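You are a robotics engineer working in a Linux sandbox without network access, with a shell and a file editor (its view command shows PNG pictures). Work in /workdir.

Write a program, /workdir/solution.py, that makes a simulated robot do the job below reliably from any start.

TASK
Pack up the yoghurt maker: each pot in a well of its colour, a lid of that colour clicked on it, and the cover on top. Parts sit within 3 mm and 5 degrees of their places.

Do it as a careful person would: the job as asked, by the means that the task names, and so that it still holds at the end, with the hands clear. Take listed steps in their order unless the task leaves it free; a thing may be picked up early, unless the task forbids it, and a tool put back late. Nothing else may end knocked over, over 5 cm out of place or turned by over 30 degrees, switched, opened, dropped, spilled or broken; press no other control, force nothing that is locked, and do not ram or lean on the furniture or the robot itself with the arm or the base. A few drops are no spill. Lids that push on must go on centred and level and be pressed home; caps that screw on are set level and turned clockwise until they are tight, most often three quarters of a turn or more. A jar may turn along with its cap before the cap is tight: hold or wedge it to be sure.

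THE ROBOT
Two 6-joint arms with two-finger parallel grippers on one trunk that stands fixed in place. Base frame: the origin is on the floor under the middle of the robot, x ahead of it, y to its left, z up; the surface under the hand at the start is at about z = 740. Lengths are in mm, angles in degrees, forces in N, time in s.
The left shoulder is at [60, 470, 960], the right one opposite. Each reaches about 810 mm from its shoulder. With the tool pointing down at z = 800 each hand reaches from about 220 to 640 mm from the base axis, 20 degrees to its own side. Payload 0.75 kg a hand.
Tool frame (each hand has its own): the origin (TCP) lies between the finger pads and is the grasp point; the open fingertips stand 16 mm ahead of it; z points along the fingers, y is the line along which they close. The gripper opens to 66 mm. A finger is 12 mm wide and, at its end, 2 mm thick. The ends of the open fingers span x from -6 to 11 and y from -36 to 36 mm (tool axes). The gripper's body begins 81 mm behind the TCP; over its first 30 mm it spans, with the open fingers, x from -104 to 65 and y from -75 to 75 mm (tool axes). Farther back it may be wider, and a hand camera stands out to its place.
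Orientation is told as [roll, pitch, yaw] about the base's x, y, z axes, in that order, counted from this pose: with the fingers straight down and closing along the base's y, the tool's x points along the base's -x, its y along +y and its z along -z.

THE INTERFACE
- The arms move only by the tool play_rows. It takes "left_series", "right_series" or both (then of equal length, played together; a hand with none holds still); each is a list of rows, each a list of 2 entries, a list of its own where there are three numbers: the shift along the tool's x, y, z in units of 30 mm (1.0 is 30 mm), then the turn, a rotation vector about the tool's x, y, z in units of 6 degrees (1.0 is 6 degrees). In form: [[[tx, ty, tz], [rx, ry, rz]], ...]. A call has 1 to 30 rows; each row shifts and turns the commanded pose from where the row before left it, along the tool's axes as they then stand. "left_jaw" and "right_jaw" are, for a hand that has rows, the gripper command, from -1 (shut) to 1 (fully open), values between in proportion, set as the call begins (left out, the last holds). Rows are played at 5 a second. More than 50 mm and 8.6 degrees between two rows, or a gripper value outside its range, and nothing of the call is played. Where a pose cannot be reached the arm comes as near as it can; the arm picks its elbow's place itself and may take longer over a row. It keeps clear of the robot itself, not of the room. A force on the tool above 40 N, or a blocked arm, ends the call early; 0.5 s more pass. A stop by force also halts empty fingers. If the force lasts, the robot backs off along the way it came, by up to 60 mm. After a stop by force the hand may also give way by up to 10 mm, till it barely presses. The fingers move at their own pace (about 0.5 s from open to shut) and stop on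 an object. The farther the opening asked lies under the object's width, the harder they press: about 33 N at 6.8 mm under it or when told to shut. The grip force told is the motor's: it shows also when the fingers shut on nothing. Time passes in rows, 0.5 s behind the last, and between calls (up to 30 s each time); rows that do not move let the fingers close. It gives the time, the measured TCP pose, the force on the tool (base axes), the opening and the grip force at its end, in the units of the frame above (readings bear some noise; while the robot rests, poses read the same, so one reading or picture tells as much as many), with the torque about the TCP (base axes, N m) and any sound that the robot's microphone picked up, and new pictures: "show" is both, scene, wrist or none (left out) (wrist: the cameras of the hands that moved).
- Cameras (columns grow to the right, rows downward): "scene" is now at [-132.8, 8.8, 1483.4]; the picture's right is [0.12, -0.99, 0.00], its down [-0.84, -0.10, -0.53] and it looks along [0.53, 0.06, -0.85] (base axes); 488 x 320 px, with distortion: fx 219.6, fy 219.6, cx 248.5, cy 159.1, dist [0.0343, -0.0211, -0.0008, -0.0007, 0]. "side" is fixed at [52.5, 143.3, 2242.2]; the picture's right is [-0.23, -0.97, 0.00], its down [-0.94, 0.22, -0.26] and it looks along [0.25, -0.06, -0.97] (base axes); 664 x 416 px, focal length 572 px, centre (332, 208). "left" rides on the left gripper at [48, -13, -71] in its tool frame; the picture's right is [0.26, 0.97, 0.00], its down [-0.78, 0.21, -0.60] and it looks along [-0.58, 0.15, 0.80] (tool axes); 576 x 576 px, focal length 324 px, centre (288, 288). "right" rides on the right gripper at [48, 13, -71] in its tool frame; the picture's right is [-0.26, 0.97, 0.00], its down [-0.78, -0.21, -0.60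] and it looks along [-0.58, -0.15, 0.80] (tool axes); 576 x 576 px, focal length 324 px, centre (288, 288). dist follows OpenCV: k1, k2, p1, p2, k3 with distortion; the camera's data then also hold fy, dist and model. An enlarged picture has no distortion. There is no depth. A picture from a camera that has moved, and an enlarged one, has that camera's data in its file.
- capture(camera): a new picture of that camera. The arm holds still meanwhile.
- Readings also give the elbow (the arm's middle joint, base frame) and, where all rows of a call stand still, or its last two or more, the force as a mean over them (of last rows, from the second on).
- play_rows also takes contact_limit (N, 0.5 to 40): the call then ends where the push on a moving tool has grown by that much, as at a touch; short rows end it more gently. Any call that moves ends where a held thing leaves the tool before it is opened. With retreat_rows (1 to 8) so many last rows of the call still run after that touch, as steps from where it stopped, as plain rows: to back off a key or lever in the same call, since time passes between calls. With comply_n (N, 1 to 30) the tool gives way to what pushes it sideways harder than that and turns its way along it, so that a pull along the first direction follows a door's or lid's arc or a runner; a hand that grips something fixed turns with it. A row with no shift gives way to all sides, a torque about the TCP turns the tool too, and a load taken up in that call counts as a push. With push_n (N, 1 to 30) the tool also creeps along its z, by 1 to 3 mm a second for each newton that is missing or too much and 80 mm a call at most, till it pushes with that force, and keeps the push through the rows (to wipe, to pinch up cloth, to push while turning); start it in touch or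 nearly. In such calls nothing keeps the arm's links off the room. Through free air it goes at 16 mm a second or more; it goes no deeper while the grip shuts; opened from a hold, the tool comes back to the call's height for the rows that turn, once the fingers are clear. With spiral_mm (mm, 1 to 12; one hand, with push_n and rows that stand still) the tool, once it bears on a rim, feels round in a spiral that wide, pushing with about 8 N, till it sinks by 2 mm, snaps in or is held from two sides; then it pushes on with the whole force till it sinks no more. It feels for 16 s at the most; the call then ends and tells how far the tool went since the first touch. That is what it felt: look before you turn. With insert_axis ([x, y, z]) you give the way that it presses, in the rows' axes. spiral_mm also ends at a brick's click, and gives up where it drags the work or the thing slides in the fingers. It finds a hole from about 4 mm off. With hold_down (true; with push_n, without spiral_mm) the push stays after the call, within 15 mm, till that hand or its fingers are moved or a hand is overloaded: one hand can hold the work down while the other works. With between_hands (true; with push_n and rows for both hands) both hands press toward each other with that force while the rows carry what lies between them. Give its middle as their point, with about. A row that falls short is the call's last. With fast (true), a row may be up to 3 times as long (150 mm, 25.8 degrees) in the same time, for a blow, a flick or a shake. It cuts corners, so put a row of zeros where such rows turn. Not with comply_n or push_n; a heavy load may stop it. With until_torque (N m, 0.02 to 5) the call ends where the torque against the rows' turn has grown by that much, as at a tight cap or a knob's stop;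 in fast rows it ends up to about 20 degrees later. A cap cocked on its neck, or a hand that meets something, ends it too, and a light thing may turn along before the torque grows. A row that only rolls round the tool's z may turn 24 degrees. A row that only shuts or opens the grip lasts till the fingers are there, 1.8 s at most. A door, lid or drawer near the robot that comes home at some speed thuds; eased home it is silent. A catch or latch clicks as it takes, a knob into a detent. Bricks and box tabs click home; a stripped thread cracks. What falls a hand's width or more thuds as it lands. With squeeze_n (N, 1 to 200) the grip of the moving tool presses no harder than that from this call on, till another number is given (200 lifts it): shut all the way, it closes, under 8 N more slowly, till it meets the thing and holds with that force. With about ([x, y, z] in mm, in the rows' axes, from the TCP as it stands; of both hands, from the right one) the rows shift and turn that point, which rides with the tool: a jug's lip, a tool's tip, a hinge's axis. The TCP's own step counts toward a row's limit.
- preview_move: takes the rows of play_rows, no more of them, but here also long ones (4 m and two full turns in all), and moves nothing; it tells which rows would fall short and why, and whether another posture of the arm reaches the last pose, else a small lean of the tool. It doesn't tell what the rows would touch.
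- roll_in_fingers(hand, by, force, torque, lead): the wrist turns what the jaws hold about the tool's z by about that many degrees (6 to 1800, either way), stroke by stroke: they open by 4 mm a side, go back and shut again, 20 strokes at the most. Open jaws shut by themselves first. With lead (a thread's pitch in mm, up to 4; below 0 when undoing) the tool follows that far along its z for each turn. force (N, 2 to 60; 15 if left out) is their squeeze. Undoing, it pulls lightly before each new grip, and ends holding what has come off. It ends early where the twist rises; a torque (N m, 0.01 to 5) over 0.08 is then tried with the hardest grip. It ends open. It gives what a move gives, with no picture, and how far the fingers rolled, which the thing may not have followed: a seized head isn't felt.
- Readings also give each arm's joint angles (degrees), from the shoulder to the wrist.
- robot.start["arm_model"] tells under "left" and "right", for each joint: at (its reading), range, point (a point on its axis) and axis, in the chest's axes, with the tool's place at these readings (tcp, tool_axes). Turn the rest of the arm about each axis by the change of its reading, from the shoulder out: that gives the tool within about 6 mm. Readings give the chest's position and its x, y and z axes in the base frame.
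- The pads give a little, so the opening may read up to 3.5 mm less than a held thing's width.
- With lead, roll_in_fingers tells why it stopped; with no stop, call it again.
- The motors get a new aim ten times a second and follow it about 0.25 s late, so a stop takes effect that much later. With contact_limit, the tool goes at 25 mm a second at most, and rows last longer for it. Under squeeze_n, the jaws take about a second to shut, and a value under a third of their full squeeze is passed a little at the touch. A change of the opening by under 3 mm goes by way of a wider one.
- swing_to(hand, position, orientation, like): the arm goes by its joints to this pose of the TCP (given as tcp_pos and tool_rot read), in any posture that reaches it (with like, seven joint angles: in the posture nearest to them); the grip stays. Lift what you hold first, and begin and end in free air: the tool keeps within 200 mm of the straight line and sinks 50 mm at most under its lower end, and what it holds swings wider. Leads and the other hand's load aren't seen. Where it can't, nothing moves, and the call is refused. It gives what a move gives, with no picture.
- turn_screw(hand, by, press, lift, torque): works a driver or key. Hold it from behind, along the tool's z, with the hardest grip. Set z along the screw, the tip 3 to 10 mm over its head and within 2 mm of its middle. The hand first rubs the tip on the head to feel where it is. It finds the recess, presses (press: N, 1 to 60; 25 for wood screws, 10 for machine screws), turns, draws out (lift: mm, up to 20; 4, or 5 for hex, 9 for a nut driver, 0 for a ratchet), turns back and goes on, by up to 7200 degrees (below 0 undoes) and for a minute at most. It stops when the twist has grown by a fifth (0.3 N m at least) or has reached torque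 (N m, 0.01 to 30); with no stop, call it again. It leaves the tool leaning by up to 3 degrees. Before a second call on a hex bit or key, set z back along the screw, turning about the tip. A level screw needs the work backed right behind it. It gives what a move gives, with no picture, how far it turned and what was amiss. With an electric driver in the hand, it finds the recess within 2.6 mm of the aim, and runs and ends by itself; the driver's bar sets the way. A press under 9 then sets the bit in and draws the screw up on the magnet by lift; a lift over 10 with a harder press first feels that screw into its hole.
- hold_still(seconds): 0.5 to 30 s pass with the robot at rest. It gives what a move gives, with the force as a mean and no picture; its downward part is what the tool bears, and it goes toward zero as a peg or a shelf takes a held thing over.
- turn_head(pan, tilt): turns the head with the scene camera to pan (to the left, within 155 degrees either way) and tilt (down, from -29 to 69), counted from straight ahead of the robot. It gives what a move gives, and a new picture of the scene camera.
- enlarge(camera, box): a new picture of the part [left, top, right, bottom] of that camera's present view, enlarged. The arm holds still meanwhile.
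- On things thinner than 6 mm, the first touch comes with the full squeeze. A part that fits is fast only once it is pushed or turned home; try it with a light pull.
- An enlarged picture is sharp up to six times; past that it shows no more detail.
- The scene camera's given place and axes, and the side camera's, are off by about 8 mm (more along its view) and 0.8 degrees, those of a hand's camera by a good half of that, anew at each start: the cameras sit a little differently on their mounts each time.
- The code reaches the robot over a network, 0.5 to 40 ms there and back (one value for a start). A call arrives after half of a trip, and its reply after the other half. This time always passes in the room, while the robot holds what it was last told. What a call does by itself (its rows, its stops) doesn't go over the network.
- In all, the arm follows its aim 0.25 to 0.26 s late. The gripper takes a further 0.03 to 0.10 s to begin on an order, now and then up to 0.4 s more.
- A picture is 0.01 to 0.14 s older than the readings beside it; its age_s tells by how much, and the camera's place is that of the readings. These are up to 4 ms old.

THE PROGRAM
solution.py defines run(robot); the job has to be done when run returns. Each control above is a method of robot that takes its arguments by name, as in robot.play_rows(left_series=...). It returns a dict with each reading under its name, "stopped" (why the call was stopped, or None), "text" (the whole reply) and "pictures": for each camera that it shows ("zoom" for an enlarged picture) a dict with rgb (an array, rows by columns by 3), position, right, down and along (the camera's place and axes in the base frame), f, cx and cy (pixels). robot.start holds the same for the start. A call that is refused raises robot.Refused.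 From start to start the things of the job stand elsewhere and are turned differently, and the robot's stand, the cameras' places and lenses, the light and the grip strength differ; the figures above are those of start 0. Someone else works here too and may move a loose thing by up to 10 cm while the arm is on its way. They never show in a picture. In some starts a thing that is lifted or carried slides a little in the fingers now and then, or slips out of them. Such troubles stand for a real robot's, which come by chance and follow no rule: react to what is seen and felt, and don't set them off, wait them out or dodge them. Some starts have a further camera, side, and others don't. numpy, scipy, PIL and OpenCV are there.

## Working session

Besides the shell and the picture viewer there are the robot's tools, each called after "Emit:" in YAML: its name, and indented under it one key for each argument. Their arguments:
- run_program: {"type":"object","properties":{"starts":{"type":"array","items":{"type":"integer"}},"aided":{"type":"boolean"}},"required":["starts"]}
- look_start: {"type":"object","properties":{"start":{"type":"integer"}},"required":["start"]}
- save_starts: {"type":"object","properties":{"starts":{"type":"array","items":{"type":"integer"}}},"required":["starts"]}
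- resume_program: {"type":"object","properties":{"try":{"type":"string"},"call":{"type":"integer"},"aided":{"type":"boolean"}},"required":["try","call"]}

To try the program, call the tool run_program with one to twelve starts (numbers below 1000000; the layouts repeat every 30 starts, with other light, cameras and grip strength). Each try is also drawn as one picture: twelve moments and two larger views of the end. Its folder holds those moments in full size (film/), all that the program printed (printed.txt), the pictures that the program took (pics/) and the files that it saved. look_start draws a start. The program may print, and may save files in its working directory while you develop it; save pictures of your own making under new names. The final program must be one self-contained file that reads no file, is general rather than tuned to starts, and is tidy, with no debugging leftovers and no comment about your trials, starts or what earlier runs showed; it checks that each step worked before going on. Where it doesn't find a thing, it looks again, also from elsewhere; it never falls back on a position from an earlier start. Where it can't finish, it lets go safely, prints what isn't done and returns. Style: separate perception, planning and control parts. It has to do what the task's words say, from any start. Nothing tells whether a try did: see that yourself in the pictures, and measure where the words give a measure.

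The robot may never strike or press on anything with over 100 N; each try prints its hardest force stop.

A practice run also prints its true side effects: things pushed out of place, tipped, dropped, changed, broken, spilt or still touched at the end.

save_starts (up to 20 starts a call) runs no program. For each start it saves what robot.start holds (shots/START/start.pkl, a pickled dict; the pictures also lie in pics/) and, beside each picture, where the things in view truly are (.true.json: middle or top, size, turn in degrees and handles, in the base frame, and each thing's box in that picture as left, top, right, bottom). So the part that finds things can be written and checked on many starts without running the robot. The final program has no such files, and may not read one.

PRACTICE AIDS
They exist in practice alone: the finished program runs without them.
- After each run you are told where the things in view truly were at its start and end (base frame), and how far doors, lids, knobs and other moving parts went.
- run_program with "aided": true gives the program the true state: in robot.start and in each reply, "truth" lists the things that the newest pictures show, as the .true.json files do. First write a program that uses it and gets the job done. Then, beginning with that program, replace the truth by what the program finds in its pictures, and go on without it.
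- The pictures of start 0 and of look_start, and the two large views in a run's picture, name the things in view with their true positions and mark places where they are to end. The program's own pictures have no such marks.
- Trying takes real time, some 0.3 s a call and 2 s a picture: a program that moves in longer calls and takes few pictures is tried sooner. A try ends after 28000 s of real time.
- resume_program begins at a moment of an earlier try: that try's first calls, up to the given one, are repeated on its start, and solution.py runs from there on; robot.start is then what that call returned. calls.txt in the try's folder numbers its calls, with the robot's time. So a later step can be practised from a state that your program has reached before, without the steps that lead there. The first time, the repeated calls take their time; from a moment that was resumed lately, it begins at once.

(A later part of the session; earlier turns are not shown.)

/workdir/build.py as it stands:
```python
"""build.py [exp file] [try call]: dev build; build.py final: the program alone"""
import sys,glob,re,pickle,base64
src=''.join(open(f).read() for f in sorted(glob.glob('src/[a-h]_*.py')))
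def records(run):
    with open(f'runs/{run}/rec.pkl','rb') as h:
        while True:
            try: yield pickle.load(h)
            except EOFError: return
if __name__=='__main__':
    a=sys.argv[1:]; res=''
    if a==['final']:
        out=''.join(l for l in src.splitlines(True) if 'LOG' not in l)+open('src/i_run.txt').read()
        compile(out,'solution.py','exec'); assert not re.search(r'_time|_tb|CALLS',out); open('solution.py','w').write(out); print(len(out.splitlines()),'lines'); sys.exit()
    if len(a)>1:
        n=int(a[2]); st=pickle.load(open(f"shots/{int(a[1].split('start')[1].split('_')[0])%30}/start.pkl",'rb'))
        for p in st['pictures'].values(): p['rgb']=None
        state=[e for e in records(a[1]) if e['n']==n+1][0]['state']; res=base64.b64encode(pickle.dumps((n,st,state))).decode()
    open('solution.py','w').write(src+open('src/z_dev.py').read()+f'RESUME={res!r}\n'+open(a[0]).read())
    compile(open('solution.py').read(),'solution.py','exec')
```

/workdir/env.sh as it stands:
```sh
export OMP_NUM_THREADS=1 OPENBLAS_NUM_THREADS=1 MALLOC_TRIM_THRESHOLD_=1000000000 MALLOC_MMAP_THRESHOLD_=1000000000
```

Emit:
run_program:
  starts: [12,13,14,15,16,17,18,19,20,21,22,23]

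```text
start 12: the program ran to its end; ended at 760 s after 417 calls; force stops 0; side effects: none; picture: runs/025_start12/film.png
truly, at the start (base frame, mm): yoghurt maker base middle [508.0, 57.0, 767.0], turned 173.0 degrees; yoghurt pot middle [539.0, -371.0, 779.0], turned -31.0 degrees; yoghurt pot middle [521.0, -232.0, 782.0], turned -134.0 degrees; yoghurt pot middle [321.0, 59.0, 774.0], turned 66.0 degrees; yoghurt pot middle [538.0, -458.0, 774.0], turned -101.0 degrees; yoghurt pot middle [660.0, -340.0, 774.0], turned -161.0 degrees; yoghurt pot middle [579.0, -142.0, 782.0], turned -87.0 degrees; clear cover middle [534.0, 286.0, 789.0], turned 174.0 degrees; pot lid middle [321.0, 175.0, 748.0], turned -10.0 degrees; pot lid middle [432.0, -301.0, 756.0], turned -14.0 degrees; pot lid middle [375.0, 611.0, 748.0], turned 176.0 degrees; pot lid middle [454.0, -102.0, 756.0], turned -76.0 degrees; pot lid middle [321.0, -93.0, 756.0], turned 52.0 degrees; pot lid middle [438.0, 458.0, 756.0], turned 168.0 degrees; parts board middle [449.0, -210.0, 744.0], turned -90.0 degrees; parts board middle [449.0, 370.0, 744.0], turned -90.0 degrees
truly, at the end (base frame, mm): yoghurt maker base middle [508.0, 57.0, 767.0], turned 173.0 degrees; yoghurt pot middle [582.0, 88.0, 796.0], turned -5.0 degrees; yoghurt pot middle [512.0, 97.0, 796.0], turned -119.0 degrees; yoghurt pot middle [574.0, 10.0, 796.0], turned 64.0 degrees; yoghurt pot middle [443.0, 105.0, 796.0], turned 24.0 degrees; yoghurt pot middle [503.0, 19.0, 796.0], turned -136.0 degrees; yoghurt pot middle [434.0, 27.0, 796.0], turned -76.0 degrees; clear cover middle [509.0, 56.0, 828.0], turned 173.0 degrees; pot lid middle [503.0, 19.0, 830.0], turned -57.0 degrees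; pot lid middle [434.0, 27.0, 830.0], turned 51.0 degrees; pot lid middle [574.0, 10.0, 830.0], turned 9.0 degrees; pot lid middle [443.0, 105.0, 830.0], turned -142.0 degrees; pot lid middle [582.0, 88.0, 830.0], turned 70.0 degrees; pot lid middle [512.0, 97.0, 830.0], turned 148.0 degrees
Setback: the left arm was stopped: stopped in row 10 (left hand): the held thing left the tool; the commanded pose is now the measured one.

start 13: the program ran to its end; ended at 919 s after 520 calls; force stops 0; side effects: none; picture: runs/025_start13/film.png
truly, at the start (base frame, mm): yoghurt maker base middle [471.0, 79.0, 767.0], turned -90.0 degrees; yoghurt pot middle [449.0, -302.0, 782.0], turned -90.0 degrees; yoghurt pot middle [319.0, -263.0, 782.0], turned 152.0 degrees; yoghurt pot middle [449.0, -118.0, 782.0], turned -90.0 degrees; yoghurt pot middle [608.0, -366.0, 778.0], turned -116.0 degrees; yoghurt pot middle [465.0, -215.0, 782.0], turned 7.0 degrees; yoghurt pot middle [636.0, -89.0, 774.0], turned -15.0 degrees; clear cover middle [497.0, 370.0, 790.0], turned -90.0 degrees; pot lid middle [331.0, 392.0, 756.0], turned -35.0 degrees; pot lid middle [351.0, -148.0, 756.0], turned -33.0 degrees; pot lid middle [329.0, 494.0, 756.0], turned 134.0 degrees; pot lid middle [418.0, -435.0, 748.0], turned 149.0 degrees; pot lid middle [648.0, -271.0, 748.0], turned -135.0 degrees; pot lid middle [353.0, 261.0, 756.0], turned 157.0 degrees; parts board middle [449.0, -210.0, 744.0], turned -90.0 degrees; parts board middle [449.0, 370.0, 744.0], turned -90.0 degrees
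truly, at the end (base frame, mm): yoghurt maker base middle [471.0, 79.0, 767.0], turned -90.0 degrees; yoghurt pot middle [509.0, 80.0, 796.0], turned -63.0 degrees; yoghurt pot middle [432.0, 79.0, 796.0], turned -71.0 degrees; yoghurt pot middle [432.0, 8.0, 796.0], turned -90.0 degrees; yoghurt pot middle [510.0, 148.0, 796.0], turned -121.0 degrees; yoghurt pot middle [431.0, 149.0, 796.0], turned 16.0 degrees; yoghurt pot middle [511.0, 9.0, 796.0], turned -2.0 degrees; clear cover middle [470.0, 80.0, 828.0], turned -90.0 degrees; pot lid middle [509.0, 80.0, 830.0], turned -50.0 degrees; pot lid middle [511.0, 9.0, 830.0], turned -13.0 degrees; pot lid middle [432.0, 8.0, 830.0], turned 57.0 degrees; pot lid middle [510.0, 148.0, 830.0], turned 104.0 degrees; pot lid middle [431.0, 149.0, 830.0], turned -62.0 degrees; pot lid middle [432.0, 79.0, 830.0], turned 126.0 degrees; parts board middle [449.0, 370.0, 744.0], turned -90.0 degrees
Setback: the right hand is held up.
Setback: the yellow pot does not go into its place.

start 14: the program ran to its end; ended at 1055 s after 562 calls; force stops 0; side effects: none; picture: runs/025_start14/film.png
truly, at the start (base frame, mm): yoghurt maker base middle [469.0, 80.0, 767.0], turned -90.0 degrees; yoghurt pot middle [534.0, -105.0, 782.0], turned 155.0 degrees; yoghurt pot middle [621.0, 71.0, 774.0], turned 161.0 degrees; yoghurt pot middle [579.0, -197.0, 782.0], turned -2.0 degrees; yoghurt pot middle [467.0, -220.0, 782.0], turned -160.0 degrees; yoghurt pot middle [621.0, -101.0, 774.0], turned 116.0 degrees; yoghurt pot middle [322.0, -5.0, 774.0], turned 77.0 degrees; clear cover middle [566.0, 437.0, 788.0], turned 82.0 degrees; pot lid middle [347.0, 374.0, 756.0], turned -93.0 degrees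; pot lid middle [317.0, 93.0, 748.0], turned 36.0 degrees; pot lid middle [364.0, 504.0, 756.0], turned 178.0 degrees; pot lid middle [653.0, -469.0, 748.0], turned 74.0 degrees; pot lid middle [390.0, -352.0, 756.0], turned 20.0 degrees; pot lid middle [628.0, 152.0, 748.0], turned -96.0 degrees; parts board middle [449.0, -210.0, 744.0], turned -90.0 degrees
truly, at the end (base frame, mm): yoghurt maker base middle [469.0, 80.0, 767.0], turned -90.0 degrees; yoghurt pot middle [429.0, 150.0, 796.0], turned -175.0 degrees; yoghurt pot middle [429.0, 81.0, 796.0], turned 150.0 degrees; yoghurt pot middle [430.0, 10.0, 796.0], turned 23.0 degrees; yoghurt pot middle [507.0, 151.0, 796.0], turned -165.0 degrees; yoghurt pot middle [508.0, 81.0, 796.0], turned 142.0 degrees; yoghurt pot middle [509.0, 9.0, 796.0], turned 84.0 degrees; clear cover middle [470.0, 79.0, 828.0], turned -90.0 degrees; pot lid middle [508.0, 81.0, 830.0], turned -75.0 degrees; pot lid middle [509.0, 9.0, 830.0], turned 16.0 degrees; pot lid middle [430.0, 10.0, 830.0], turned 120.0 degrees; pot lid middle [507.0, 151.0, 830.0], turned 139.0 degrees; pot lid middle [429.0, 150.0, 830.0], turned -17.0 degrees; pot lid middle [429.0, 81.0, 830.0], turned -103.0 degrees
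Setback: the red pot is not where it was.
Setback: the red pot does not sit in its place.
Setback: the left hand is held up.
Setback: the left hand is held up.
Setback: the right arm fell short of a pose.
Setback: the right hand is held up.

start 15: the program ran to its end; ended at 809 s after 455 calls; force stops 0; side effects: none; picture: runs/025_start15/film.png
truly, at the start (base frame, mm): yoghurt maker base middle [581.0, 225.0, 767.0], turned -93.0 degrees; yoghurt pot middle [695.0, -98.0, 774.0], turned -148.0 degrees; yoghurt pot middle [525.0, 34.0, 782.0], turned -115.0 degrees; yoghurt pot middle [508.0, -158.0, 782.0], turned 27.0 degrees; yoghurt pot middle [594.0, -152.0, 782.0], turned -90.0 degrees; yoghurt pot middle [377.0, 155.0, 774.0], turned -153.0 degrees; yoghurt pot middle [420.0, -191.0, 782.0], turned -110.0 degrees; clear cover middle [607.0, 582.0, 789.0], turned -94.0 degrees; pot lid middle [379.0, 304.0, 748.0], turned -67.0 degrees; pot lid middle [441.0, 38.0, 756.0], turned -108.0 degrees; pot lid middle [385.0, 616.0, 756.0], turned 115.0 degrees; pot lid middle [428.0, -72.0, 756.0], turned -110.0 degrees; pot lid middle [679.0, -266.0, 748.0], turned 139.0 degrees; pot lid middle [401.0, 516.0, 756.0], turned -166.0 degrees; parts board middle [499.0, -60.0, 744.0], turned -90.0 degrees
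truly, at the end (base frame, mm): yoghurt maker base middle [581.0, 225.0, 767.0], turned -93.0 degrees; yoghurt pot middle [547.0, 297.0, 796.0], turned -127.0 degrees; yoghurt pot middle [615.0, 153.0, 796.0], turned -101.0 degrees; yoghurt pot middle [539.0, 157.0, 796.0], turned 60.0 degrees; yoghurt pot middle [623.0, 293.0, 796.0], turned -67.0 degrees; yoghurt pot middle [620.0, 223.0, 796.0], turned -151.0 degrees; yoghurt pot middle [542.0, 228.0, 796.0], turned -1.0 degrees; clear cover middle [580.0, 226.0, 828.0], turned 87.0 degrees; pot lid middle [620.0, 223.0, 830.0], turned -124.0 degrees; pot lid middle [615.0, 153.0, 830.0], turned -97.0 degrees; pot lid middle [623.0, 293.0, 830.0], turned 62.0 degrees; pot lid middle [539.0, 157.0, 830.0], turned -86.0 degrees; pot lid middle [547.0, 297.0, 830.0], turned -142.0 degrees; pot lid middle [542.0, 228.0, 830.0], turned 149.0 degrees

start 16: the program ran to its end; ended at 736 s after 415 calls; force stops 0; side effects: none; picture: runs/025_start16/film.png
truly, at the start (base frame, mm): yoghurt maker base middle [495.0, 253.0, 767.0], turned -176.0 degrees; yoghurt pot middle [314.0, 169.0, 774.0], turned 138.0 degrees; yoghurt pot middle [614.0, -83.0, 779.0], turned -106.0 degrees; yoghurt pot middle [503.0, 78.0, 782.0], turned 121.0 degrees; yoghurt pot middle [625.0, 59.0, 774.0], turned -135.0 degrees; yoghurt pot middle [525.0, -209.0, 780.0], turned 154.0 degrees; yoghurt pot middle [514.0, -88.0, 782.0], turned 96.0 degrees; clear cover middle [526.0, 513.0, 790.0], turned 72.0 degrees; pot lid middle [338.0, 440.0, 756.0], turned 141.0 degrees; pot lid middle [307.0, 16.0, 756.0], turned 91.0 degrees; pot lid middle [299.0, 627.0, 756.0], turned 88.0 degrees; pot lid middle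 [404.0, 34.0, 756.0], turned 145.0 degrees; pot lid middle [371.0, -294.0, 748.0], turned -12.0 degrees; pot lid middle [310.0, 325.0, 748.0], turned -79.0 degrees; parts board middle [445.0, -56.0, 744.0], turned -89.0 degrees; parts board middle [434.0, 522.0, 744.0], turned -91.0 degrees
truly, at the end (base frame, mm): yoghurt maker base middle [495.0, 253.0, 767.0], turned -176.0 degrees; yoghurt pot middle [561.0, 298.0, 796.0], turned 150.0 degrees; yoghurt pot middle [427.0, 209.0, 796.0], turned -73.0 degrees; yoghurt pot middle [567.0, 219.0, 796.0], turned 136.0 degrees; yoghurt pot middle [422.0, 286.0, 796.0], turned -36.0 degrees; yoghurt pot middle [497.0, 215.0, 796.0], turned 99.0 degrees; yoghurt pot middle [491.0, 292.0, 796.0], turned -152.0 degrees; clear cover middle [494.0, 253.0, 828.0], turned 5.0 degrees; pot lid middle [561.0, 298.0, 830.0], turned 128.0 degrees; pot lid middle [491.0, 292.0, 830.0], turned 131.0 degrees; pot lid middle [422.0, 286.0, 830.0], turned 67.0 degrees; pot lid middle [567.0, 219.0, 830.0], turned 161.0 degrees; pot lid middle [497.0, 215.0, 830.0], turned 2.0 degrees; pot lid middle [427.0, 209.0, 831.0], turned -115.0 degrees; parts board middle [434.0, 522.0, 744.0], turned -91.0 degrees

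start 17: the program ran to its end; ended at 912 s after 524 calls; force stops 0; side effects: none; picture: runs/025_start17/film.png
truly, at the start (base frame, mm): yoghurt maker base middle [469.0, 80.0, 767.0], turned -90.0 degrees; yoghurt pot middle [521.0, -421.0, 774.0], turned -159.0 degrees; yoghurt pot middle [700.0, -361.0, 774.0], turned 82.0 degrees; yoghurt pot middle [303.0, 65.0, 774.0], turned -73.0 degrees; yoghurt pot middle [455.0, -209.0, 782.0], turned 26.0 degrees; yoghurt pot middle [572.0, -219.0, 782.0], turned 42.0 degrees; yoghurt pot middle [618.0, -69.0, 774.0], turned -103.0 degrees; clear cover middle [540.0, 440.0, 788.0], turned -71.0 degrees; pot lid middle [307.0, 371.0, 756.0], turned 22.0 degrees; pot lid middle [333.0, -152.0, 756.0], turned -178.0 degrees; pot lid middle [363.0, 460.0, 756.0], turned 160.0 degrees; pot lid middle [372.0, -464.0, 748.0], turned -9.0 degrees; pot lid middle [312.0, -273.0, 756.0], turned -156.0 degrees; pot lid middle [311.0, 253.0, 756.0], turned 150.0 degrees; parts board middle [449.0, -210.0, 744.0], turned -90.0 degrees; parts board middle [435.0, 366.0, 744.0], turned -91.0 degrees
truly, at the end (base frame, mm): yoghurt maker base middle [469.0, 80.0, 767.0], turned -90.0 degrees; yoghurt pot middle [429.0, 150.0, 796.0], turned -93.0 degrees; yoghurt pot middle [508.0, 11.0, 796.0], turned 129.0 degrees; yoghurt pot middle [430.0, 10.0, 796.0], turned -64.0 degrees; yoghurt pot middle [507.0, 151.0, 796.0], turned 16.0 degrees; yoghurt pot middle [507.0, 80.0, 796.0], turned 67.0 degrees; yoghurt pot middle [430.0, 80.0, 796.0], turned -84.0 degrees; clear cover middle [468.0, 80.0, 828.0], turned -90.0 degrees; pot lid middle [507.0, 80.0, 830.0], turned 84.0 degrees; pot lid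 middle [508.0, 11.0, 830.0], turned -157.0 degrees; pot lid middle [430.0, 10.0, 830.0], turned 121.0 degrees; pot lid middle [507.0, 151.0, 830.0], turned 68.0 degrees; pot lid middle [429.0, 150.0, 830.0], turned -64.0 degrees; pot lid middle [430.0, 80.0, 830.0], turned 134.0 degrees
Setback: the right hand is held up.
Setback: the right hand is held up.

start 18: the program ran to its end; ended at 771 s after 400 calls; force stops 0; side effects: none; picture: runs/025_start18/film.png
truly, at the start (base frame, mm): yoghurt maker base middle [519.0, 230.0, 767.0], turned -90.0 degrees; yoghurt pot middle [624.0, 21.0, 782.0], turned -172.0 degrees; yoghurt pot middle [638.0, -59.0, 780.0], turned -4.0 degrees; yoghurt pot middle [665.0, 155.0, 774.0], turned 107.0 degrees; yoghurt pot middle [642.0, -192.0, 779.0], turned 119.0 degrees; yoghurt pot middle [348.0, 180.0, 774.0], turned 82.0 degrees; yoghurt pot middle [524.0, -6.0, 782.0], turned 112.0 degrees; clear cover middle [579.0, 613.0, 789.0], turned 19.0 degrees; pot lid middle [374.0, 518.0, 756.0], turned 145.0 degrees; pot lid middle [356.0, 88.0, 754.0], turned -121.0 degrees; pot lid middle [398.0, 421.0, 756.0], turned -139.0 degrees; pot lid middle [409.0, -62.0, 756.0], turned -26.0 degrees; pot lid middle [381.0, -201.0, 754.0], turned 101.0 degrees; pot lid middle [668.0, 265.0, 748.0], turned -102.0 degrees; parts board middle [481.0, -50.0, 744.0], turned -91.0 degrees
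truly, at the end (base frame, mm): yoghurt maker base middle [519.0, 230.0, 767.0], turned -90.0 degrees; yoghurt pot middle [479.0, 300.0, 796.0], turned 142.0 degrees; yoghurt pot middle [480.0, 230.0, 796.0], turned 86.0 degrees; yoghurt pot middle [480.0, 161.0, 796.0], turned 138.0 degrees; yoghurt pot middle [558.0, 301.0, 796.0], turned -158.0 degrees; yoghurt pot middle [558.0, 230.0, 796.0], turned 82.0 degrees; yoghurt pot middle [558.0, 161.0, 796.0], turned 126.0 degrees; clear cover middle [518.0, 231.0, 828.0], turned -90.0 degrees; pot lid middle [558.0, 230.0, 830.0], turned 41.0 degrees; pot lid middle [558.0, 161.0, 830.0], turned -129.0 degrees; pot lid middle [558.0, 301.0, 830.0], turned -171.0 degrees; pot lid middle [480.0, 161.0, 830.0], turned -6.0 degrees; pot lid middle [479.0, 300.0, 830.0], turned 16.0 degrees; pot lid middle [480.0, 230.0, 830.0], turned -124.0 degrees

start 19: the program ran to its end; ended at 800 s after 447 calls; force stops 0; side effects: none; picture: runs/025_start19/film.png
truly, at the start (base frame, mm): yoghurt maker base middle [470.0, 77.0, 767.0], turned -91.0 degrees; yoghurt pot middle [397.0, -513.0, 774.0], turned -139.0 degrees; yoghurt pot middle [620.0, 108.0, 774.0], turned -36.0 degrees; yoghurt pot middle [419.0, -148.0, 782.0], turned 175.0 degrees; yoghurt pot middle [519.0, -453.0, 774.0], turned 10.0 degrees; yoghurt pot middle [635.0, -77.0, 774.0], turned -173.0 degrees; yoghurt pot middle [726.0, -262.0, 774.0], turned -36.0 degrees; clear cover middle [516.0, 356.0, 790.0], turned -72.0 degrees; pot lid middle [331.0, 383.0, 756.0], turned 68.0 degrees; pot lid middle [334.0, -133.0, 756.0], turned 5.0 degrees; pot lid middle [380.0, 633.0, 748.0], turned -19.0 degrees; pot lid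 middle [346.0, -221.0, 756.0], turned 1.0 degrees; pot lid middle [504.0, -124.0, 756.0], turned -145.0 degrees; pot lid middle [308.0, 238.0, 753.0], turned 14.0 degrees; parts board middle [449.0, -210.0, 744.0], turned -90.0 degrees; parts board middle [447.0, 370.0, 744.0], turned -92.0 degrees
truly, at the end (base frame, mm): yoghurt maker base middle [470.0, 77.0, 767.0], turned -91.0 degrees; yoghurt pot middle [433.0, 148.0, 796.0], turned -80.0 degrees; yoghurt pot middle [509.0, 6.0, 796.0], turned -53.0 degrees; yoghurt pot middle [430.0, 7.0, 796.0], turned -168.0 degrees; yoghurt pot middle [510.0, 147.0, 796.0], turned 54.0 degrees; yoghurt pot middle [510.0, 76.0, 796.0], turned -157.0 degrees; yoghurt pot middle [432.0, 77.0, 796.0], turned 2.0 degrees; clear cover middle [469.0, 78.0, 828.0], turned -91.0 degrees; pot lid middle [510.0, 76.0, 830.0], turned -17.0 degrees; pot lid middle [509.0, 6.0, 830.0], turned 24.0 degrees; pot lid middle [510.0, 147.0, 830.0], turned -51.0 degrees; pot lid middle [430.0, 7.0, 830.0], turned 53.0 degrees; pot lid middle [433.0, 148.0, 830.0], turned 157.0 degrees; pot lid middle [432.0, 77.0, 830.0], turned 0.0 degrees
Setback: the right arm was stopped: stopped in row 12 (right hand): the held thing left the tool; the commanded pose is now the measured one.
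Setback: the left hand is held up.

start 20: the program ran to its end; ended at 839 s after 484 calls; force stops 0; side effects: none; picture: runs/025_start20/film.png
truly, at the start (base frame, mm): yoghurt maker base middle [456.0, 232.0, 767.0], turned -84.0 degrees; yoghurt pot middle [718.0, -151.0, 774.0], turned -73.0 degrees; yoghurt pot middle [472.0, 20.0, 782.0], turned 150.0 degrees; yoghurt pot middle [613.0, 45.0, 779.0], turned 79.0 degrees; yoghurt pot middle [459.0, -113.0, 782.0], turned -64.0 degrees; yoghurt pot middle [690.0, -65.0, 774.0], turned 73.0 degrees; yoghurt pot middle [623.0, 178.0, 774.0], turned -161.0 degrees; clear cover middle [513.0, 567.0, 790.0], turned -112.0 degrees; pot lid middle [344.0, 520.0, 756.0], turned -90.0 degrees; pot lid middle [345.0, -8.0, 756.0], turned -178.0 degrees; pot lid middle [312.0, 618.0, 756.0], turned 165.0 degrees; pot lid middle [343.0, -222.0, 752.0], turned 174.0 degrees; pot lid middle [485.0, -232.0, 748.0], turned -152.0 degrees; pot lid middle [344.0, 428.0, 756.0], turned -90.0 degrees; parts board middle [449.0, -60.0, 744.0], turned -90.0 degrees; parts board middle [449.0, 520.0, 744.0], turned -90.0 degrees
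truly, at the end (base frame, mm): yoghurt maker base middle [456.0, 232.0, 767.0], turned -84.0 degrees; yoghurt pot middle [493.0, 236.0, 796.0], turned -91.0 degrees; yoghurt pot middle [502.0, 166.0, 796.0], turned 164.0 degrees; yoghurt pot middle [486.0, 306.0, 796.0], turned 146.0 degrees; yoghurt pot middle [424.0, 158.0, 796.0], turned -19.0 degrees; yoghurt pot middle [408.0, 297.0, 796.0], turned 151.0 degrees; yoghurt pot middle [416.0, 228.0, 796.0], turned -157.0 degrees; clear cover middle [455.0, 232.0, 828.0], turned 96.0 degrees; pot lid middle [493.0, 236.0, 830.0], turned -149.0 degrees; pot lid middle [502.0, 166.0, 830.0], turned -151.0 degrees; pot lid middle [424.0, 158.0, 830.0], turned 103.0 degrees; pot lid middle [486.0, 306.0, 830.0], turned -99.0 degrees; pot lid middle [408.0, 297.0, 830.0], turned -138.0 degrees; pot lid middle [416.0, 228.0, 830.0], turned -126.0 degrees; parts board middle [449.0, 520.0, 744.0], turned -90.0 degrees
Setback: the right hand is held up.

start 21: the program ran to its end; ended at 502 s after 235 calls; force stops 0; side effects: none; picture: runs/025_start21/film.png
truly, at the start (base frame, mm): yoghurt maker base middle [519.0, 130.0, 767.0], turned -90.0 degrees; yoghurt pot middle [499.0, -252.0, 782.0], turned -90.0 degrees; yoghurt pot middle [762.0, -260.0, 774.0], turned 66.0 degrees; yoghurt pot middle [599.0, -381.0, 774.0], turned -43.0 degrees; yoghurt pot middle [594.0, -252.0, 782.0], turned -90.0 degrees; yoghurt pot middle [368.0, -115.0, 782.0], turned 165.0 degrees; yoghurt pot middle [687.0, -160.0, 774.0], turned 61.0 degrees; clear cover middle [550.0, 412.0, 790.0], turned -91.0 degrees; pot lid middle [403.0, 316.0, 756.0], turned 82.0 degrees; pot lid middle [492.0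, -85.0, 756.0], turned -174.0 degrees; pot lid middle [397.0, 480.0, 756.0], turned -178.0 degrees; pot lid middle [531.0, -163.0, 756.0], turned 175.0 degrees; pot lid middle [381.0, -316.0, 753.0], turned 176.0 degrees; pot lid middle [365.0, 93.0, 748.0], turned -65.0 degrees; parts board middle [499.0, -160.0, 744.0], turned -90.0 degrees; parts board middle [502.0, 413.0, 744.0], turned -91.0 degrees
truly, at the end (base frame, mm): yoghurt maker base middle [519.0, 130.0, 767.0], turned -90.0 degrees; yoghurt pot middle [499.0, -252.0, 782.0], turned -90.0 degrees; yoghurt pot middle [426.0, -170.0, 782.0], turned -22.0 degrees; yoghurt pot middle [559.0, 200.0, 796.0], turned -92.0 degrees; yoghurt pot middle [481.0, 61.0, 796.0], turned -83.0 degrees; yoghurt pot middle [558.0, 130.0, 796.0], turned -167.0 degrees; yoghurt pot middle [558.0, 61.0, 796.0], turned 102.0 degrees; clear cover middle [550.0, 412.0, 790.0], turned -91.0 degrees; pot lid middle [403.0, 316.0, 756.0], turned 82.0 degrees; pot lid middle [492.0, -85.0, 756.0], turned -174.0 degrees; pot lid middle [397.0, 480.0, 756.0], turned -178.0 degrees; pot lid middle [531.0, -163.0, 756.0], turned 175.0 degrees; pot lid middle [381.0, -316.0, 753.0], turned 176.0 degrees; pot lid middle [365.0, 93.0, 748.0], turned -65.0 degrees; parts board middle [499.0, -160.0, 744.0], turned -90.0 degrees
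Setback: the blue pot is not where it was.
Setback: the right arm fell short of a pose.
Setback: the right arm fell short of a pose.
Setback: the right arm fell short of a pose.
Setback: the right arm fell short of a pose.
Setback: the right arm fell short of a pose.
Setback: the right arm fell short of a pose.
Setback: the right arm fell short of a pose.

start 22: the program ran to its end; ended at 831 s after 454 calls; force stops 0; side effects: none; picture: runs/025_start22/film.png
truly, at the start (base frame, mm): yoghurt maker base middle [469.0, 180.0, 767.0], turned -90.0 degrees; yoghurt pot middle [698.0, -166.0, 774.0], turned -41.0 degrees; yoghurt pot middle [638.0, 0.0, 774.0], turned -93.0 degrees; yoghurt pot middle [444.0, -82.0, 782.0], turned 180.0 degrees; yoghurt pot middle [616.0, -364.0, 774.0], turned 119.0 degrees; yoghurt pot middle [616.0, 133.0, 774.0], turned 162.0 degrees; yoghurt pot middle [423.0, -332.0, 774.0], turned 12.0 degrees; clear cover middle [555.0, 549.0, 788.0], turned 6.0 degrees; pot lid middle [316.0, 523.0, 756.0], turned 159.0 degrees; pot lid middle [329.0, -94.0, 756.0], turned -118.0 degrees; pot lid middle [344.0, 708.0, 748.0], turned 137.0 degrees; pot lid middle [317.0, 207.0, 748.0], turned 83.0 degrees; pot lid middle [593.0, -91.0, 755.0], turned -21.0 degrees; pot lid middle [319.0, 295.0, 748.0], turned -50.0 degrees; parts board middle [443.0, -105.0, 744.0], turned -89.0 degrees; parts board middle [449.0, 470.0, 744.0], turned -90.0 degrees
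truly, at the end (base frame, mm): yoghurt maker base middle [469.0, 180.0, 767.0], turned -90.0 degrees; yoghurt pot middle [429.0, 250.0, 796.0], turned 94.0 degrees; yoghurt pot middle [430.0, 180.0, 796.0], turned 13.0 degrees; yoghurt pot middle [430.0, 111.0, 796.0], turned -170.0 degrees; yoghurt pot middle [509.0, 250.0, 796.0], turned -166.0 degrees; yoghurt pot middle [508.0, 180.0, 796.0], turned 160.0 degrees; yoghurt pot middle [509.0, 110.0, 796.0], turned 63.0 degrees; clear cover middle [469.0, 181.0, 828.0], turned -90.0 degrees; pot lid middle [508.0, 180.0, 830.0], turned 98.0 degrees; pot lid middle [430.0, 180.0, 830.0], turned -175.0 degrees; pot lid middle [509.0, 250.0, 830.0], turned 100.0 degrees; pot lid middle [430.0, 111.0, 830.0], turned 65.0 degrees; pot lid middle [429.0, 250.0, 830.0], turned 126.0 degrees; pot lid middle [509.0, 110.0, 830.0], turned -45.0 degrees; parts board middle [449.0, 470.0, 744.0], turned -90.0 degrees

start 23: the program ran to its end; ended at 702 s after 391 calls; force stops 0; side effects: none; picture: runs/025_start23/film.png
truly, at the start (base frame, mm): yoghurt maker base middle [469.0, 280.0, 767.0], turned -90.0 degrees; yoghurt pot middle [364.0, 6.0, 782.0], turned 132.0 degrees; yoghurt pot middle [361.0, -206.0, 774.0], turned -44.0 degrees; yoghurt pot middle [625.0, 306.0, 774.0], turned 111.0 degrees; yoghurt pot middle [374.0, 103.0, 782.0], turned -105.0 degrees; yoghurt pot middle [580.0, 100.0, 782.0], turned -91.0 degrees; yoghurt pot middle [324.0, -92.0, 782.0], turned 118.0 degrees; clear cover middle [511.0, 662.0, 790.0], turned 112.0 degrees; pot lid middle [334.0, 581.0, 756.0], turned -106.0 degrees; pot lid middle [457.0, 102.0, 756.0], turned 19.0 degrees; pot lid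 middle [335.0, 725.0, 753.0], turned -91.0 degrees; pot lid middle [456.0, 16.0, 756.0], turned 78.0 degrees; pot lid middle [556.0, -180.0, 752.0], turned 90.0 degrees; pot lid middle [531.0, 447.0, 756.0], turned -99.0 degrees; parts board middle [444.0, -11.0, 744.0], turned -93.0 degrees; parts board middle [449.0, 570.0, 744.0], turned -90.0 degrees
truly, at the end (base frame, mm): yoghurt maker base middle [469.0, 280.0, 767.0], turned -90.0 degrees; yoghurt pot middle [508.0, 280.0, 796.0], turned 145.0 degrees; yoghurt pot middle [429.0, 281.0, 796.0], turned -32.0 degrees; yoghurt pot middle [430.0, 210.0, 796.0], turned 147.0 degrees; yoghurt pot middle [507.0, 350.0, 796.0], turned -100.0 degrees; yoghurt pot middle [430.0, 349.0, 796.0], turned -104.0 degrees; yoghurt pot middle [508.0, 210.0, 796.0], turned 153.0 degrees; clear cover middle [470.0, 280.0, 828.0], turned -90.0 degrees; pot lid middle [508.0, 280.0, 830.0], turned -161.0 degrees; pot lid middle [508.0, 210.0, 830.0], turned 52.0 degrees; pot lid middle [430.0, 210.0, 830.0], turned -159.0 degrees; pot lid middle [507.0, 350.0, 830.0], turned 92.0 degrees; pot lid middle [430.0, 349.0, 830.0], turned 147.0 degrees; pot lid middle [429.0, 281.0, 830.0], turned -63.0 degrees
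```

```bash
cd /workdir && . ./env.sh; ./S 025 | cut -c1-190; cat > tools/short.py <<'E'
import sys
sys.path[:0]=['.']
from build import records
for run in sys.argv[1:]:
  for e in records(run):
    for l in e['text'].split('\n'):
        if 'reach' in l: s=l.split()[0]; print(run,e['n'],l[55:200],e[s+'_joint angles'],e[s+'_tcp_pos'],e[s+'_tool_rot'])
E
python tools/short.py 025_start21 025_start14
```

```text
== 025_start12
 66 MOVE right red pot None ([330. -20. 740.] 0.00) 7.40 -10.00
 77 in hand [ -6.07 7.05 0.53 -13.25 -5.36 -14.4 ] (1.00 0.97) 50.40
155 MOVE left yellow pot 4 False 0.64 7.00
164 SETBACK the left arm was stopped: stopped in row 10 (left hand): the held thing left the tool; the commanded pose is now the measured one
169 look 1.2s 4 yellow pot [-41.6 1.6 -0.4]
169 MOVE left yellow pot 4 False 0.67 7.00
190 MOVE right yellow pot 0 False 1.27 15.00
210 floor [1.48 2.03 7.22]
217 floor [0.83 0.91 2.99]
222 MOVE right blue pot 3 False 5.46 35.00
234 in hand [ 0.05 -4. 0. 3.44 0.01 -5.65] (0.82 0.91) 52.20
246 MOVE left blue lid 2 False 7.19 35.00
264 enter [ 2.01 -1.58 8.47]
359 MOVE right blue lid 3 False 6.22 35.00
387 look 0.4s 6 UNSEEN yellow lid yellow lid [ 1.5 0.7 -0.1] blue lid [1.5 1.1 0.1] red lid [ 1.4 0.3 -0.2] red lid [ 1. 0.8 -0.1] blue lid [ 1. 0.4 -0.2]
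389 MOVE left cover None False 1.53 20.00
411 cover [ 0.06 0.25 -0.21 -1.83 -0.37 -0.94]
417 END []
== 025_start13
 37 12 things
 45 survey [] 1
 47 MOVE right yellow pot 0 False 3.61 35.00
 55 SETBACK the right hand is held up
 58 MOVE right yellow pot 0 False 3.62 35.00
124 MOVE right blue pot 3 False 1.07 15.00
141 enter [ 1.99 2.84 22.77]
190 MOVE right yellow pot 4 False 4.49 -30.00
202 in hand [-1.65 -8.75 -0.14 7.73 -2.32 8.18] (0.93 0.57) 52.80
207 enter [ 1.54 4.77 31.9 ]
216 enter [-0.1 2.62 32.26]
225 enter [ 1.59 0.76 30.92]
227 SETBACK the yellow pot does not go into its place
231 in hand [ 1.26 2.93 0.02 -3.16 1.43 -8.43] (0.94 0.84) 52.50
231 look 0.1s 0
242 look 0.3s 4 yellow pot [ 1.4 0.7 -1.2]
242 MOVE right yellow pot 4 False 2.93 25.00
459 MOVE left red lid 5 False 4.42 30.00
485 look 0.5s 6 UNSEEN blue lid red lid [0.3 0.5 0.3] yellow lid [0.3 0.5 0.3] yellow lid [0.2 0.4 0.3] red lid [0.3 0.5 0.2] blue lid [0.3 0.5 0.2]
487 MOVE left cover None False 1.18 7.00
514 cover [ 0.45 -0.31 -0.01 1.09 1.61 1.58]
520 END []
== 025_start14
 59 MOVE right red pot 1 False 6.90 35.00
 65 look 13.7s 2 LOST red pot UNSEEN red pot
 65 SETBACK the red pot is not where it was
 70 look 1.7s 6 red pot [-50. -38.9 -0. ]
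 70 MOVE right red pot 1 False 6.67 35.00
 84 enter [ 3.59 5.65 30.82]
 89 floor [1.12 1.01 3.16]
 94 left [-10.03 5.32 140.59 4.15 -4.48 -0.01] False
 94 SETBACK the red pot does not sit in its place
 99 look 0.3s 3
 99 MOVE left red pot 1 False 1.55 15.00
115 SETBACK the left hand is held up
117 look 0.1s 0
126 look 0.3s 4 red pot [-0.2 0.3 -0.3]
127 MOVE left red pot 1 False 0.95 7.00
212 MOVE left yellow pot 4 False 5.91 30.00
222 gap 53.00 [-1.35 0.31 -5.89] [621.5 66.34 739.32] 0.03
331 MOVE left blue lid 3 False 3.21 7.00
345 SETBACK the left hand is held up
347 look 0.0s 0
357 look 0.1s 1 blue lid [ 0.1 0.2 -0.3]
358 MOVE left blue lid 3 False 2.71 15.00
452 MOVE right red lid None ([320. 60. 740.] 0.00) 8.70 -30.00
460 gap 55.70 [-0.5 -0.65 -1.85] [ 387.01 -353.03 746.76] 15.94
461 SETBACK the right arm fell short of a pose
465 look 0.0s 0
475 look 0.1s 1 red lid [-0.3 -0.2 0.6]
475 MOVE right red lid 5 False 8.96 40.00
491 SETBACK the right hand is held up
494 look 0.0s 0
505 look 0.2s 1 red lid [ 0.5 0. -0.7]
505 MOVE left red lid 5 False 3.98 25.00
531 look 0.4s 6 UNSEEN blue lid red lid [ 0.2 -0.2 0.2] red lid [ 0.2 -0.2 0.1] yellow lid [ 0.2 -0.2 0.1] blue lid [ 0.2 -0.2 0.2] yellow lid [ 0.2 -0.2 0.1]
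533 MOVE left cover None False 1.23 7.00
556 cover [ 0.21 -0.45 0.26 1.6 0.96 -0.11]
562 END []
== 025_start15
219 MOVE right red pot None ([410. 170. 740.] 0.00) 7.11 45.00
230 look 0.2s 2 cover [ 64. 123.9 -0.5] tilt 4
240 look 0.3s 4 cover [ -69.5 -134.5 2.6] red pot [-0.6 -0.8 0.1]
287 MOVE left red lid 1 False 3.01 15.00
302 enter [ 3.51 -1.52 7.4 ]
399 MOVE left red lid 5 False 2.19 15.00
424 look 0.4s 5 UNSEEN blue lid UNSEEN blue lid yellow lid [0.9 0.1 0.7] yellow lid [0.9 0.1 0.6] red lid [0.9 0.1 0.6] red lid [0.9 0.1 0.6]
426 MOVE left cover None False 2.01 15.00
449 cover [-0.41 -0.18 -0.22 1.36 -2.35 -1.54]
455 END []
== 025_start16
 40 MOVE left blue pot 2 False 0.56 7.00
 46 look 0.5s 4 blue pot [ 0.1 0.2 -0.1] yellow pot [95. 2.7 3.7] tilt 21
 61 MOVE left red pot 5 False 0.41 -0.00
 63 look 0.8s 5 yellow pot [-94.2 -5.2 -3.5] red pot [-1.2 -0.3 0.4]
 83 MOVE right red pot None ([410. -60. 748.] 0.00) 7.19 -10.00
 94 gap 53.10 [ 0.98 -0.58 0.48] [ 524.18 -192.32 746.45] 15.66
197 MOVE left blue pot 3 False 5.51 30.00
208 look 0.3s 3 base [0. 0. 0.2] cover [-10.3 -24.5 -3.8]
217 MOVE left blue lid 2 False 1.73 7.00
231 enter [ 4.05 -1.02 7.47]
309 MOVE left yellow lid 4 False 1.55 -0.00
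319 in hand [ 0.79 -5.4 0.07 -1.06 0.21 1.86] (0.83 0.94) 55.70
331 MOVE left yellow lid 0 False 2.78 -10.00
350 pressed 14 [ 1.96 -0.03 3.49] False
352 pressed 26 [-0.5 1.97 -5.88] False
357 left [ -2.3 0.98 158.73 -0.59 -1.64 -5.88] True
357 MOVE left blue lid 3 False 2.12 -0.00
381 look 0.4s 6 UNSEEN red lid red lid [-0.1 -0.1 0.2] yellow lid [-0.1 -0. 0.2] blue lid [-0.1 -0.2 0.2] blue lid [-0. 0. 0.2] yellow lid [-0. -0.1 0.2]
415 END []
== 025_start17
130 MOVE right blue pot None ([320. 10. 740.] 0.00) 5.55 -0.00
143 SETBACK the right hand is held up
146 look 0.2s 1
158 look 0.3s 2 blue pot [ 0. -0.3 -0.2]
158 MOVE right blue pot None ([ 430. -120. 748.] 0.00) 9.67 -0.00
174 SETBACK the right hand is held up
177 look 0.2s 1
188 look 0.3s 2 blue pot [ 0.7 0.3 -0.2]
188 MOVE right blue pot None ([ 430. -120. 748.] 0.00) 9.67 -0.00
206 MOVE left blue pot 2 False 4.69 35.00
230 look 0.5s 2 UNSEEN blue pot
232 MOVE right yellow pot 4 False 3.31 30.00
241 gap 52.70 [0.8 0.78 4.48] [617. -72.32 739.92] 0.02
323 MOVE left red lid 1 False 3.25 7.00
328 look 0.3s 5 red lid [-0.2 -0.1 0.3] blue lid [ 0.6 26.6 -1.2] tilt 8
371 MOVE right blue lid None ([310. -10. 740.] 0.00) 7.72 -20.00
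374 look 0.4s 1 blue lid [ 2.6 -41.6 -0.6]
464 MOVE left red lid 5 False 2.37 15.00
492 look 0.4s 6 UNSEEN blue lid red lid [ 0.3 -0.6 -0. ] yellow lid [ 0.2 -0.6 -0. ] red lid [ 0.4 -0.5 -0. ] blue lid [ 0.4 -0.6 -0. ] yellow lid [ 0.3 -0.5 0. ]
524 END []
== 025_start18
 80 MOVE right blue pot None ([430. 30. 748.] 0.00) 8.27 35.00
104 look 0.5s 4 blue pot [ 0.3 0.5 -1. ] cover [ 8. 37.1 -0.4]
147 MOVE right yellow pot None ([430. 30. 748.] 0.00) 9.25 57.50
155 gap 53.20 [0.1 0.82 0.93] [631.97 -56.77 748.35] 18.11
166 look 0.3s 5 red lid [ 11.3 -49.7 0.1] tilt 11 yellow pot [-0.2 0.9 -2.6]
166 MOVE left yellow pot 4 False 0.53 7.00
176 in hand [ 0.08 -0.05 -0. 0.18 0.33 -6.82] (0.95 0.99) 52.40
230 MOVE left red lid 1 False 2.36 -0.00
232 look 0.5s 3 red lid [-11.8 47.3 -3.5] tilt 6
338 MOVE left red lid 5 False 2.27 15.00
362 look 0.4s 5 UNSEEN blue lid UNSEEN blue lid red lid [0.5 0.2 0.3] red lid [0.4 0. 0.3] yellow lid [0.6 0.2 0.3] yellow lid [0.5 0. 0.3]
364 MOVE left cover None False 0.63 7.00
366 look 1.1s 1 cover [-18.5 -44.3 3.7]
368 MOVE left cover None False 0.44 -0.00
380 in hand [-0.02 1.77 -0.1 -3.78 0.45 3.18] (0.71 0.93) 13.60
400 END []
== 025_start19
 60 MOVE right red pot 1 False 5.98 35.00
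 73 in hand [-0.13 10.98 -0.09 -4.22 -0.22 -6.7 ] (0.95 0.71) 53.10
 79 floor [1.39 0.03 3.18]
 84 MOVE right blue pot 3 False 0.99 15.00
 94 SETBACK the right arm was stopped: stopped in row 12 (right hand): the held thing left the tool; the commanded pose is now the measured one
 99 look 1.1s 4 blue pot [ -4. -84.8 -50. ]
 99 MOVE right blue pot 3 False 0.99 15.00
143 MOVE left blue pot 2 False 0.46 -0.00
162 floor [ 1.16 -0.44 2.86]
305 MOVE left blue lid 2 False 2.52 -0.00
323 enter [ 1.66 -1.07 7.9 ]
327 pressed 14 [-0.52 1.04 1.46] False
334 MOVE left yellow lid 4 False 1.90 -0.00
350 SETBACK the left hand is held up
352 look 0.1s 0
363 look 0.3s 1 yellow lid [-0.1 -1.3 -1.1] tilt 6
364 MOVE left yellow lid 4 False 1.89 -0.00
387 MOVE right red lid 5 False 9.34 40.00
403 enter [0.93 1.14 7.24]
415 look 0.4s 5 UNSEEN blue lid UNSEEN blue lid yellow lid [-0.3 0. -0.1] yellow lid [-0.2 0.1 -0.1] red lid [-0.2 0. -0.1] red lid [-0.2 0.1 -0.1]
417 MOVE left cover None False 0.95 7.00
430 in hand [ 0.06 0.1 -0.14 -0.23 0.08 -6.42] (0.80 0.92) 13.50
447 END []
== 025_start20
 36 12 things
 44 survey [] 1
 46 look 5.3s 5
 90 MOVE left red pot 1 False 1.03 15.00
 96 look 0.7s 2 red pot [ 50.5 -18.9 0.4]
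213 MOVE right red pot None ([480. 30. 748.] 0.00) 14.50 62.50
222 SETBACK the right hand is held up
225 MOVE right red pot None ([480. 30. 748.] 0.00) 14.40 62.50
234 gap 52.60 [1.11 0.12 4.23] [700.07 -53.4 738.93] 0.10
247 look 0.4s 3 cover [-5.4 37.3 -0.7] red pot [-0. -0.8 -0.8]
270 MOVE left yellow lid 0 False 1.55 -0.00
287 enter [ 2.27 -1.54 8.19]
296 MOVE left red lid 1 False 1.67 -0.00
298 look 0.3s 3 cover [ 4.9 -38.3 -2. ] red lid [-2.6 -2.1 -1.1]
484 END []
== 025_start21
 60 MOVE left yellow pot 0 False 2.22 20.00
 84 floor [ 0.93 -0.61 8.28]
 97 MOVE left red pot 1 False 2.09 25.00
 99 look 8.8s 6 red pot [ 3.9 -1.8 -3. ] blue pot [ 30.1 -32.7 -56.1] tilt 109
118 MOVE right blue pot 3 False 3.83 30.00
135 enter [ 1.16 2.11 21.63]
143 MOVE right blue pot None ([ 434.5 -110. 775. ] 90.00) 10.11 -115.00
145 look 0.4s 4 UNSEEN blue pot
145 SETBACK the blue pot is not where it was
149 look 0.6s 3 blue pot [-25.6 27.5 57.6]
149 MOVE right blue pot None ([400. -60. 748.] 0.00) 7.36 -10.00
193 MOVE right yellow pot None ([370. 190. 740.] 0.00) 7.64 47.50
204 SETBACK the right arm fell short of a pose
208 SETBACK the right arm fell short of a pose
214 look 0.2s 2
223 look 0.2s 4 yellow pot [-0. 1.3 -1. ]
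223 MOVE right yellow pot None ([400. -60. 748.] 0.00) 6.42 -0.00
224 SETBACK the right arm fell short of a pose
226 MOVE right yellow pot None ([400. -60. 748.] 0.00) 6.42 -0.00
230 SETBACK the right arm fell short of a pose
233 SETBACK the right arm fell short of a pose
234 SETBACK the right arm fell short of a pose
235 SETBACK the right arm fell short of a pose
235 END ['yellow pot', 'red pot', 'yellow lid', 'red lid', 'blue lid', 'blue lid', 'yellow lid', 'red lid', 'cover']
== 025_start22
103 MOVE left blue pot 3 False 3.13 25.00
105 look 0.6s 5 yellow lid [ 39.9 -64.6 -0.3] blue pot [-0. 0.2 -0.3]
328 MOVE left blue lid 2 False 2.71 -0.00
346 enter [ 2.55 -1.56 7.37]
398 MOVE left red lid 5 False 1.84 7.00
423 look 0.3s 5 UNSEEN blue lid UNSEEN blue lid yellow lid [1. 0.1 0.3] yellow lid [1. 0.2 0.3] red lid [0.9 0.1 0.3] red lid [1. 0.2 0.2]
454 END []
== 025_start23
308 MOVE right red lid None ([410. -10. 748.] 0.00) 8.36 -20.00
323 in hand [-0.05 -3.44 0. 0.25 -0.13 0.04] (0.81 0.98) 55.70
335 MOVE left red lid 5 False 1.76 7.00
360 look 0.5s 5 UNSEEN blue lid UNSEEN blue lid red lid [0.6 0.5 0.3] yellow lid [0.6 0.4 0.4] red lid [0.6 0.4 0.4] yellow lid [0.7 0.5 0.3]
391 END []
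025_start21 204 an: row 1 (row 1: the arm can't take that pose from this posture; short by 7.0 mm and 0.0 degrees) [58.6, 36.8, 0.0, 96.2, 43.3, -0.1, -48.0] [369.4, 35.8, 823.5] [-5.1, -46.9, 65.4]
025_start21 208 an: row 3 (row 3: the arm can't take that pose from this posture; short by 17.0 mm and 2.0 degrees) [58.8, 36.8, 0.0, 96.0, 50.0, 0.3, -54.6] [367.4, 38.1, 824.4] [-4.6, -46.9, 65.4]
025_start21 224 an: row 19 (row 19: joint 4, 6 at its end (1 is at the shoulder); short by 3.0 mm and 3.0 degrees) [41.3, 28.7, 0.0, 77.9, 175.0, -75.3, -175.1] [429.5, -167.4, 909.4] [-5.0, 1.6, 37.7]
025_start21 230 an: row 2 (row 2: joint 4, 6 at its end (1 is at the shoulder); short by 8.0 mm and 2.0 degrees) [41.3, 28.8, 0.0, 80.2, 175.0, -72.1, -175.2] [429.1, -168.1, 897.3] [-4.8, 0.8, 37.9]
025_start21 233 an: row 5 (row 5: joint 4, 6 at its end (1 is at the shoulder); short by 35.0 mm and 2.0 degrees) [38.4, 14.7, 0.0, 92.9, 175.0, -69.0, -175.1] [408.4, -214.7, 945.8] [-4.5, -3.8, 35.3]
025_start21 234 an: row 4 (row 4: joint 4, 6 at its end (1 is at the shoulder); short by 36.0 mm and 3.0 degrees) [34.4, 2.1, 0.0, 100.9, 175.0, -69.3, -175.3] [390.5, -263.3, 993.2] [-4.3, -8.1, 31.5]
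025_start21 235 an: row 3 (row 3: joint 4, 6 at its end (1 is at the shoulder); short by 36.0 mm and 3.0 degrees) [31.5, -4.3, 0.0, 104.1, 175.0, -70.6, -175.3] [380.9, -292.9, 1016.6] [-4.2, -10.0, 28.4]
025_start14 461 an: row 24 (row 24: the arm would meet the robot's body; short by 17.0 mm and 4.0 degrees) [69.5, 48.4, 0.0, 72.3, -26.0, 61.2, -73.1] [315.2, -5.9, 776.6] [-2.3, 22.4, 155.1]
```

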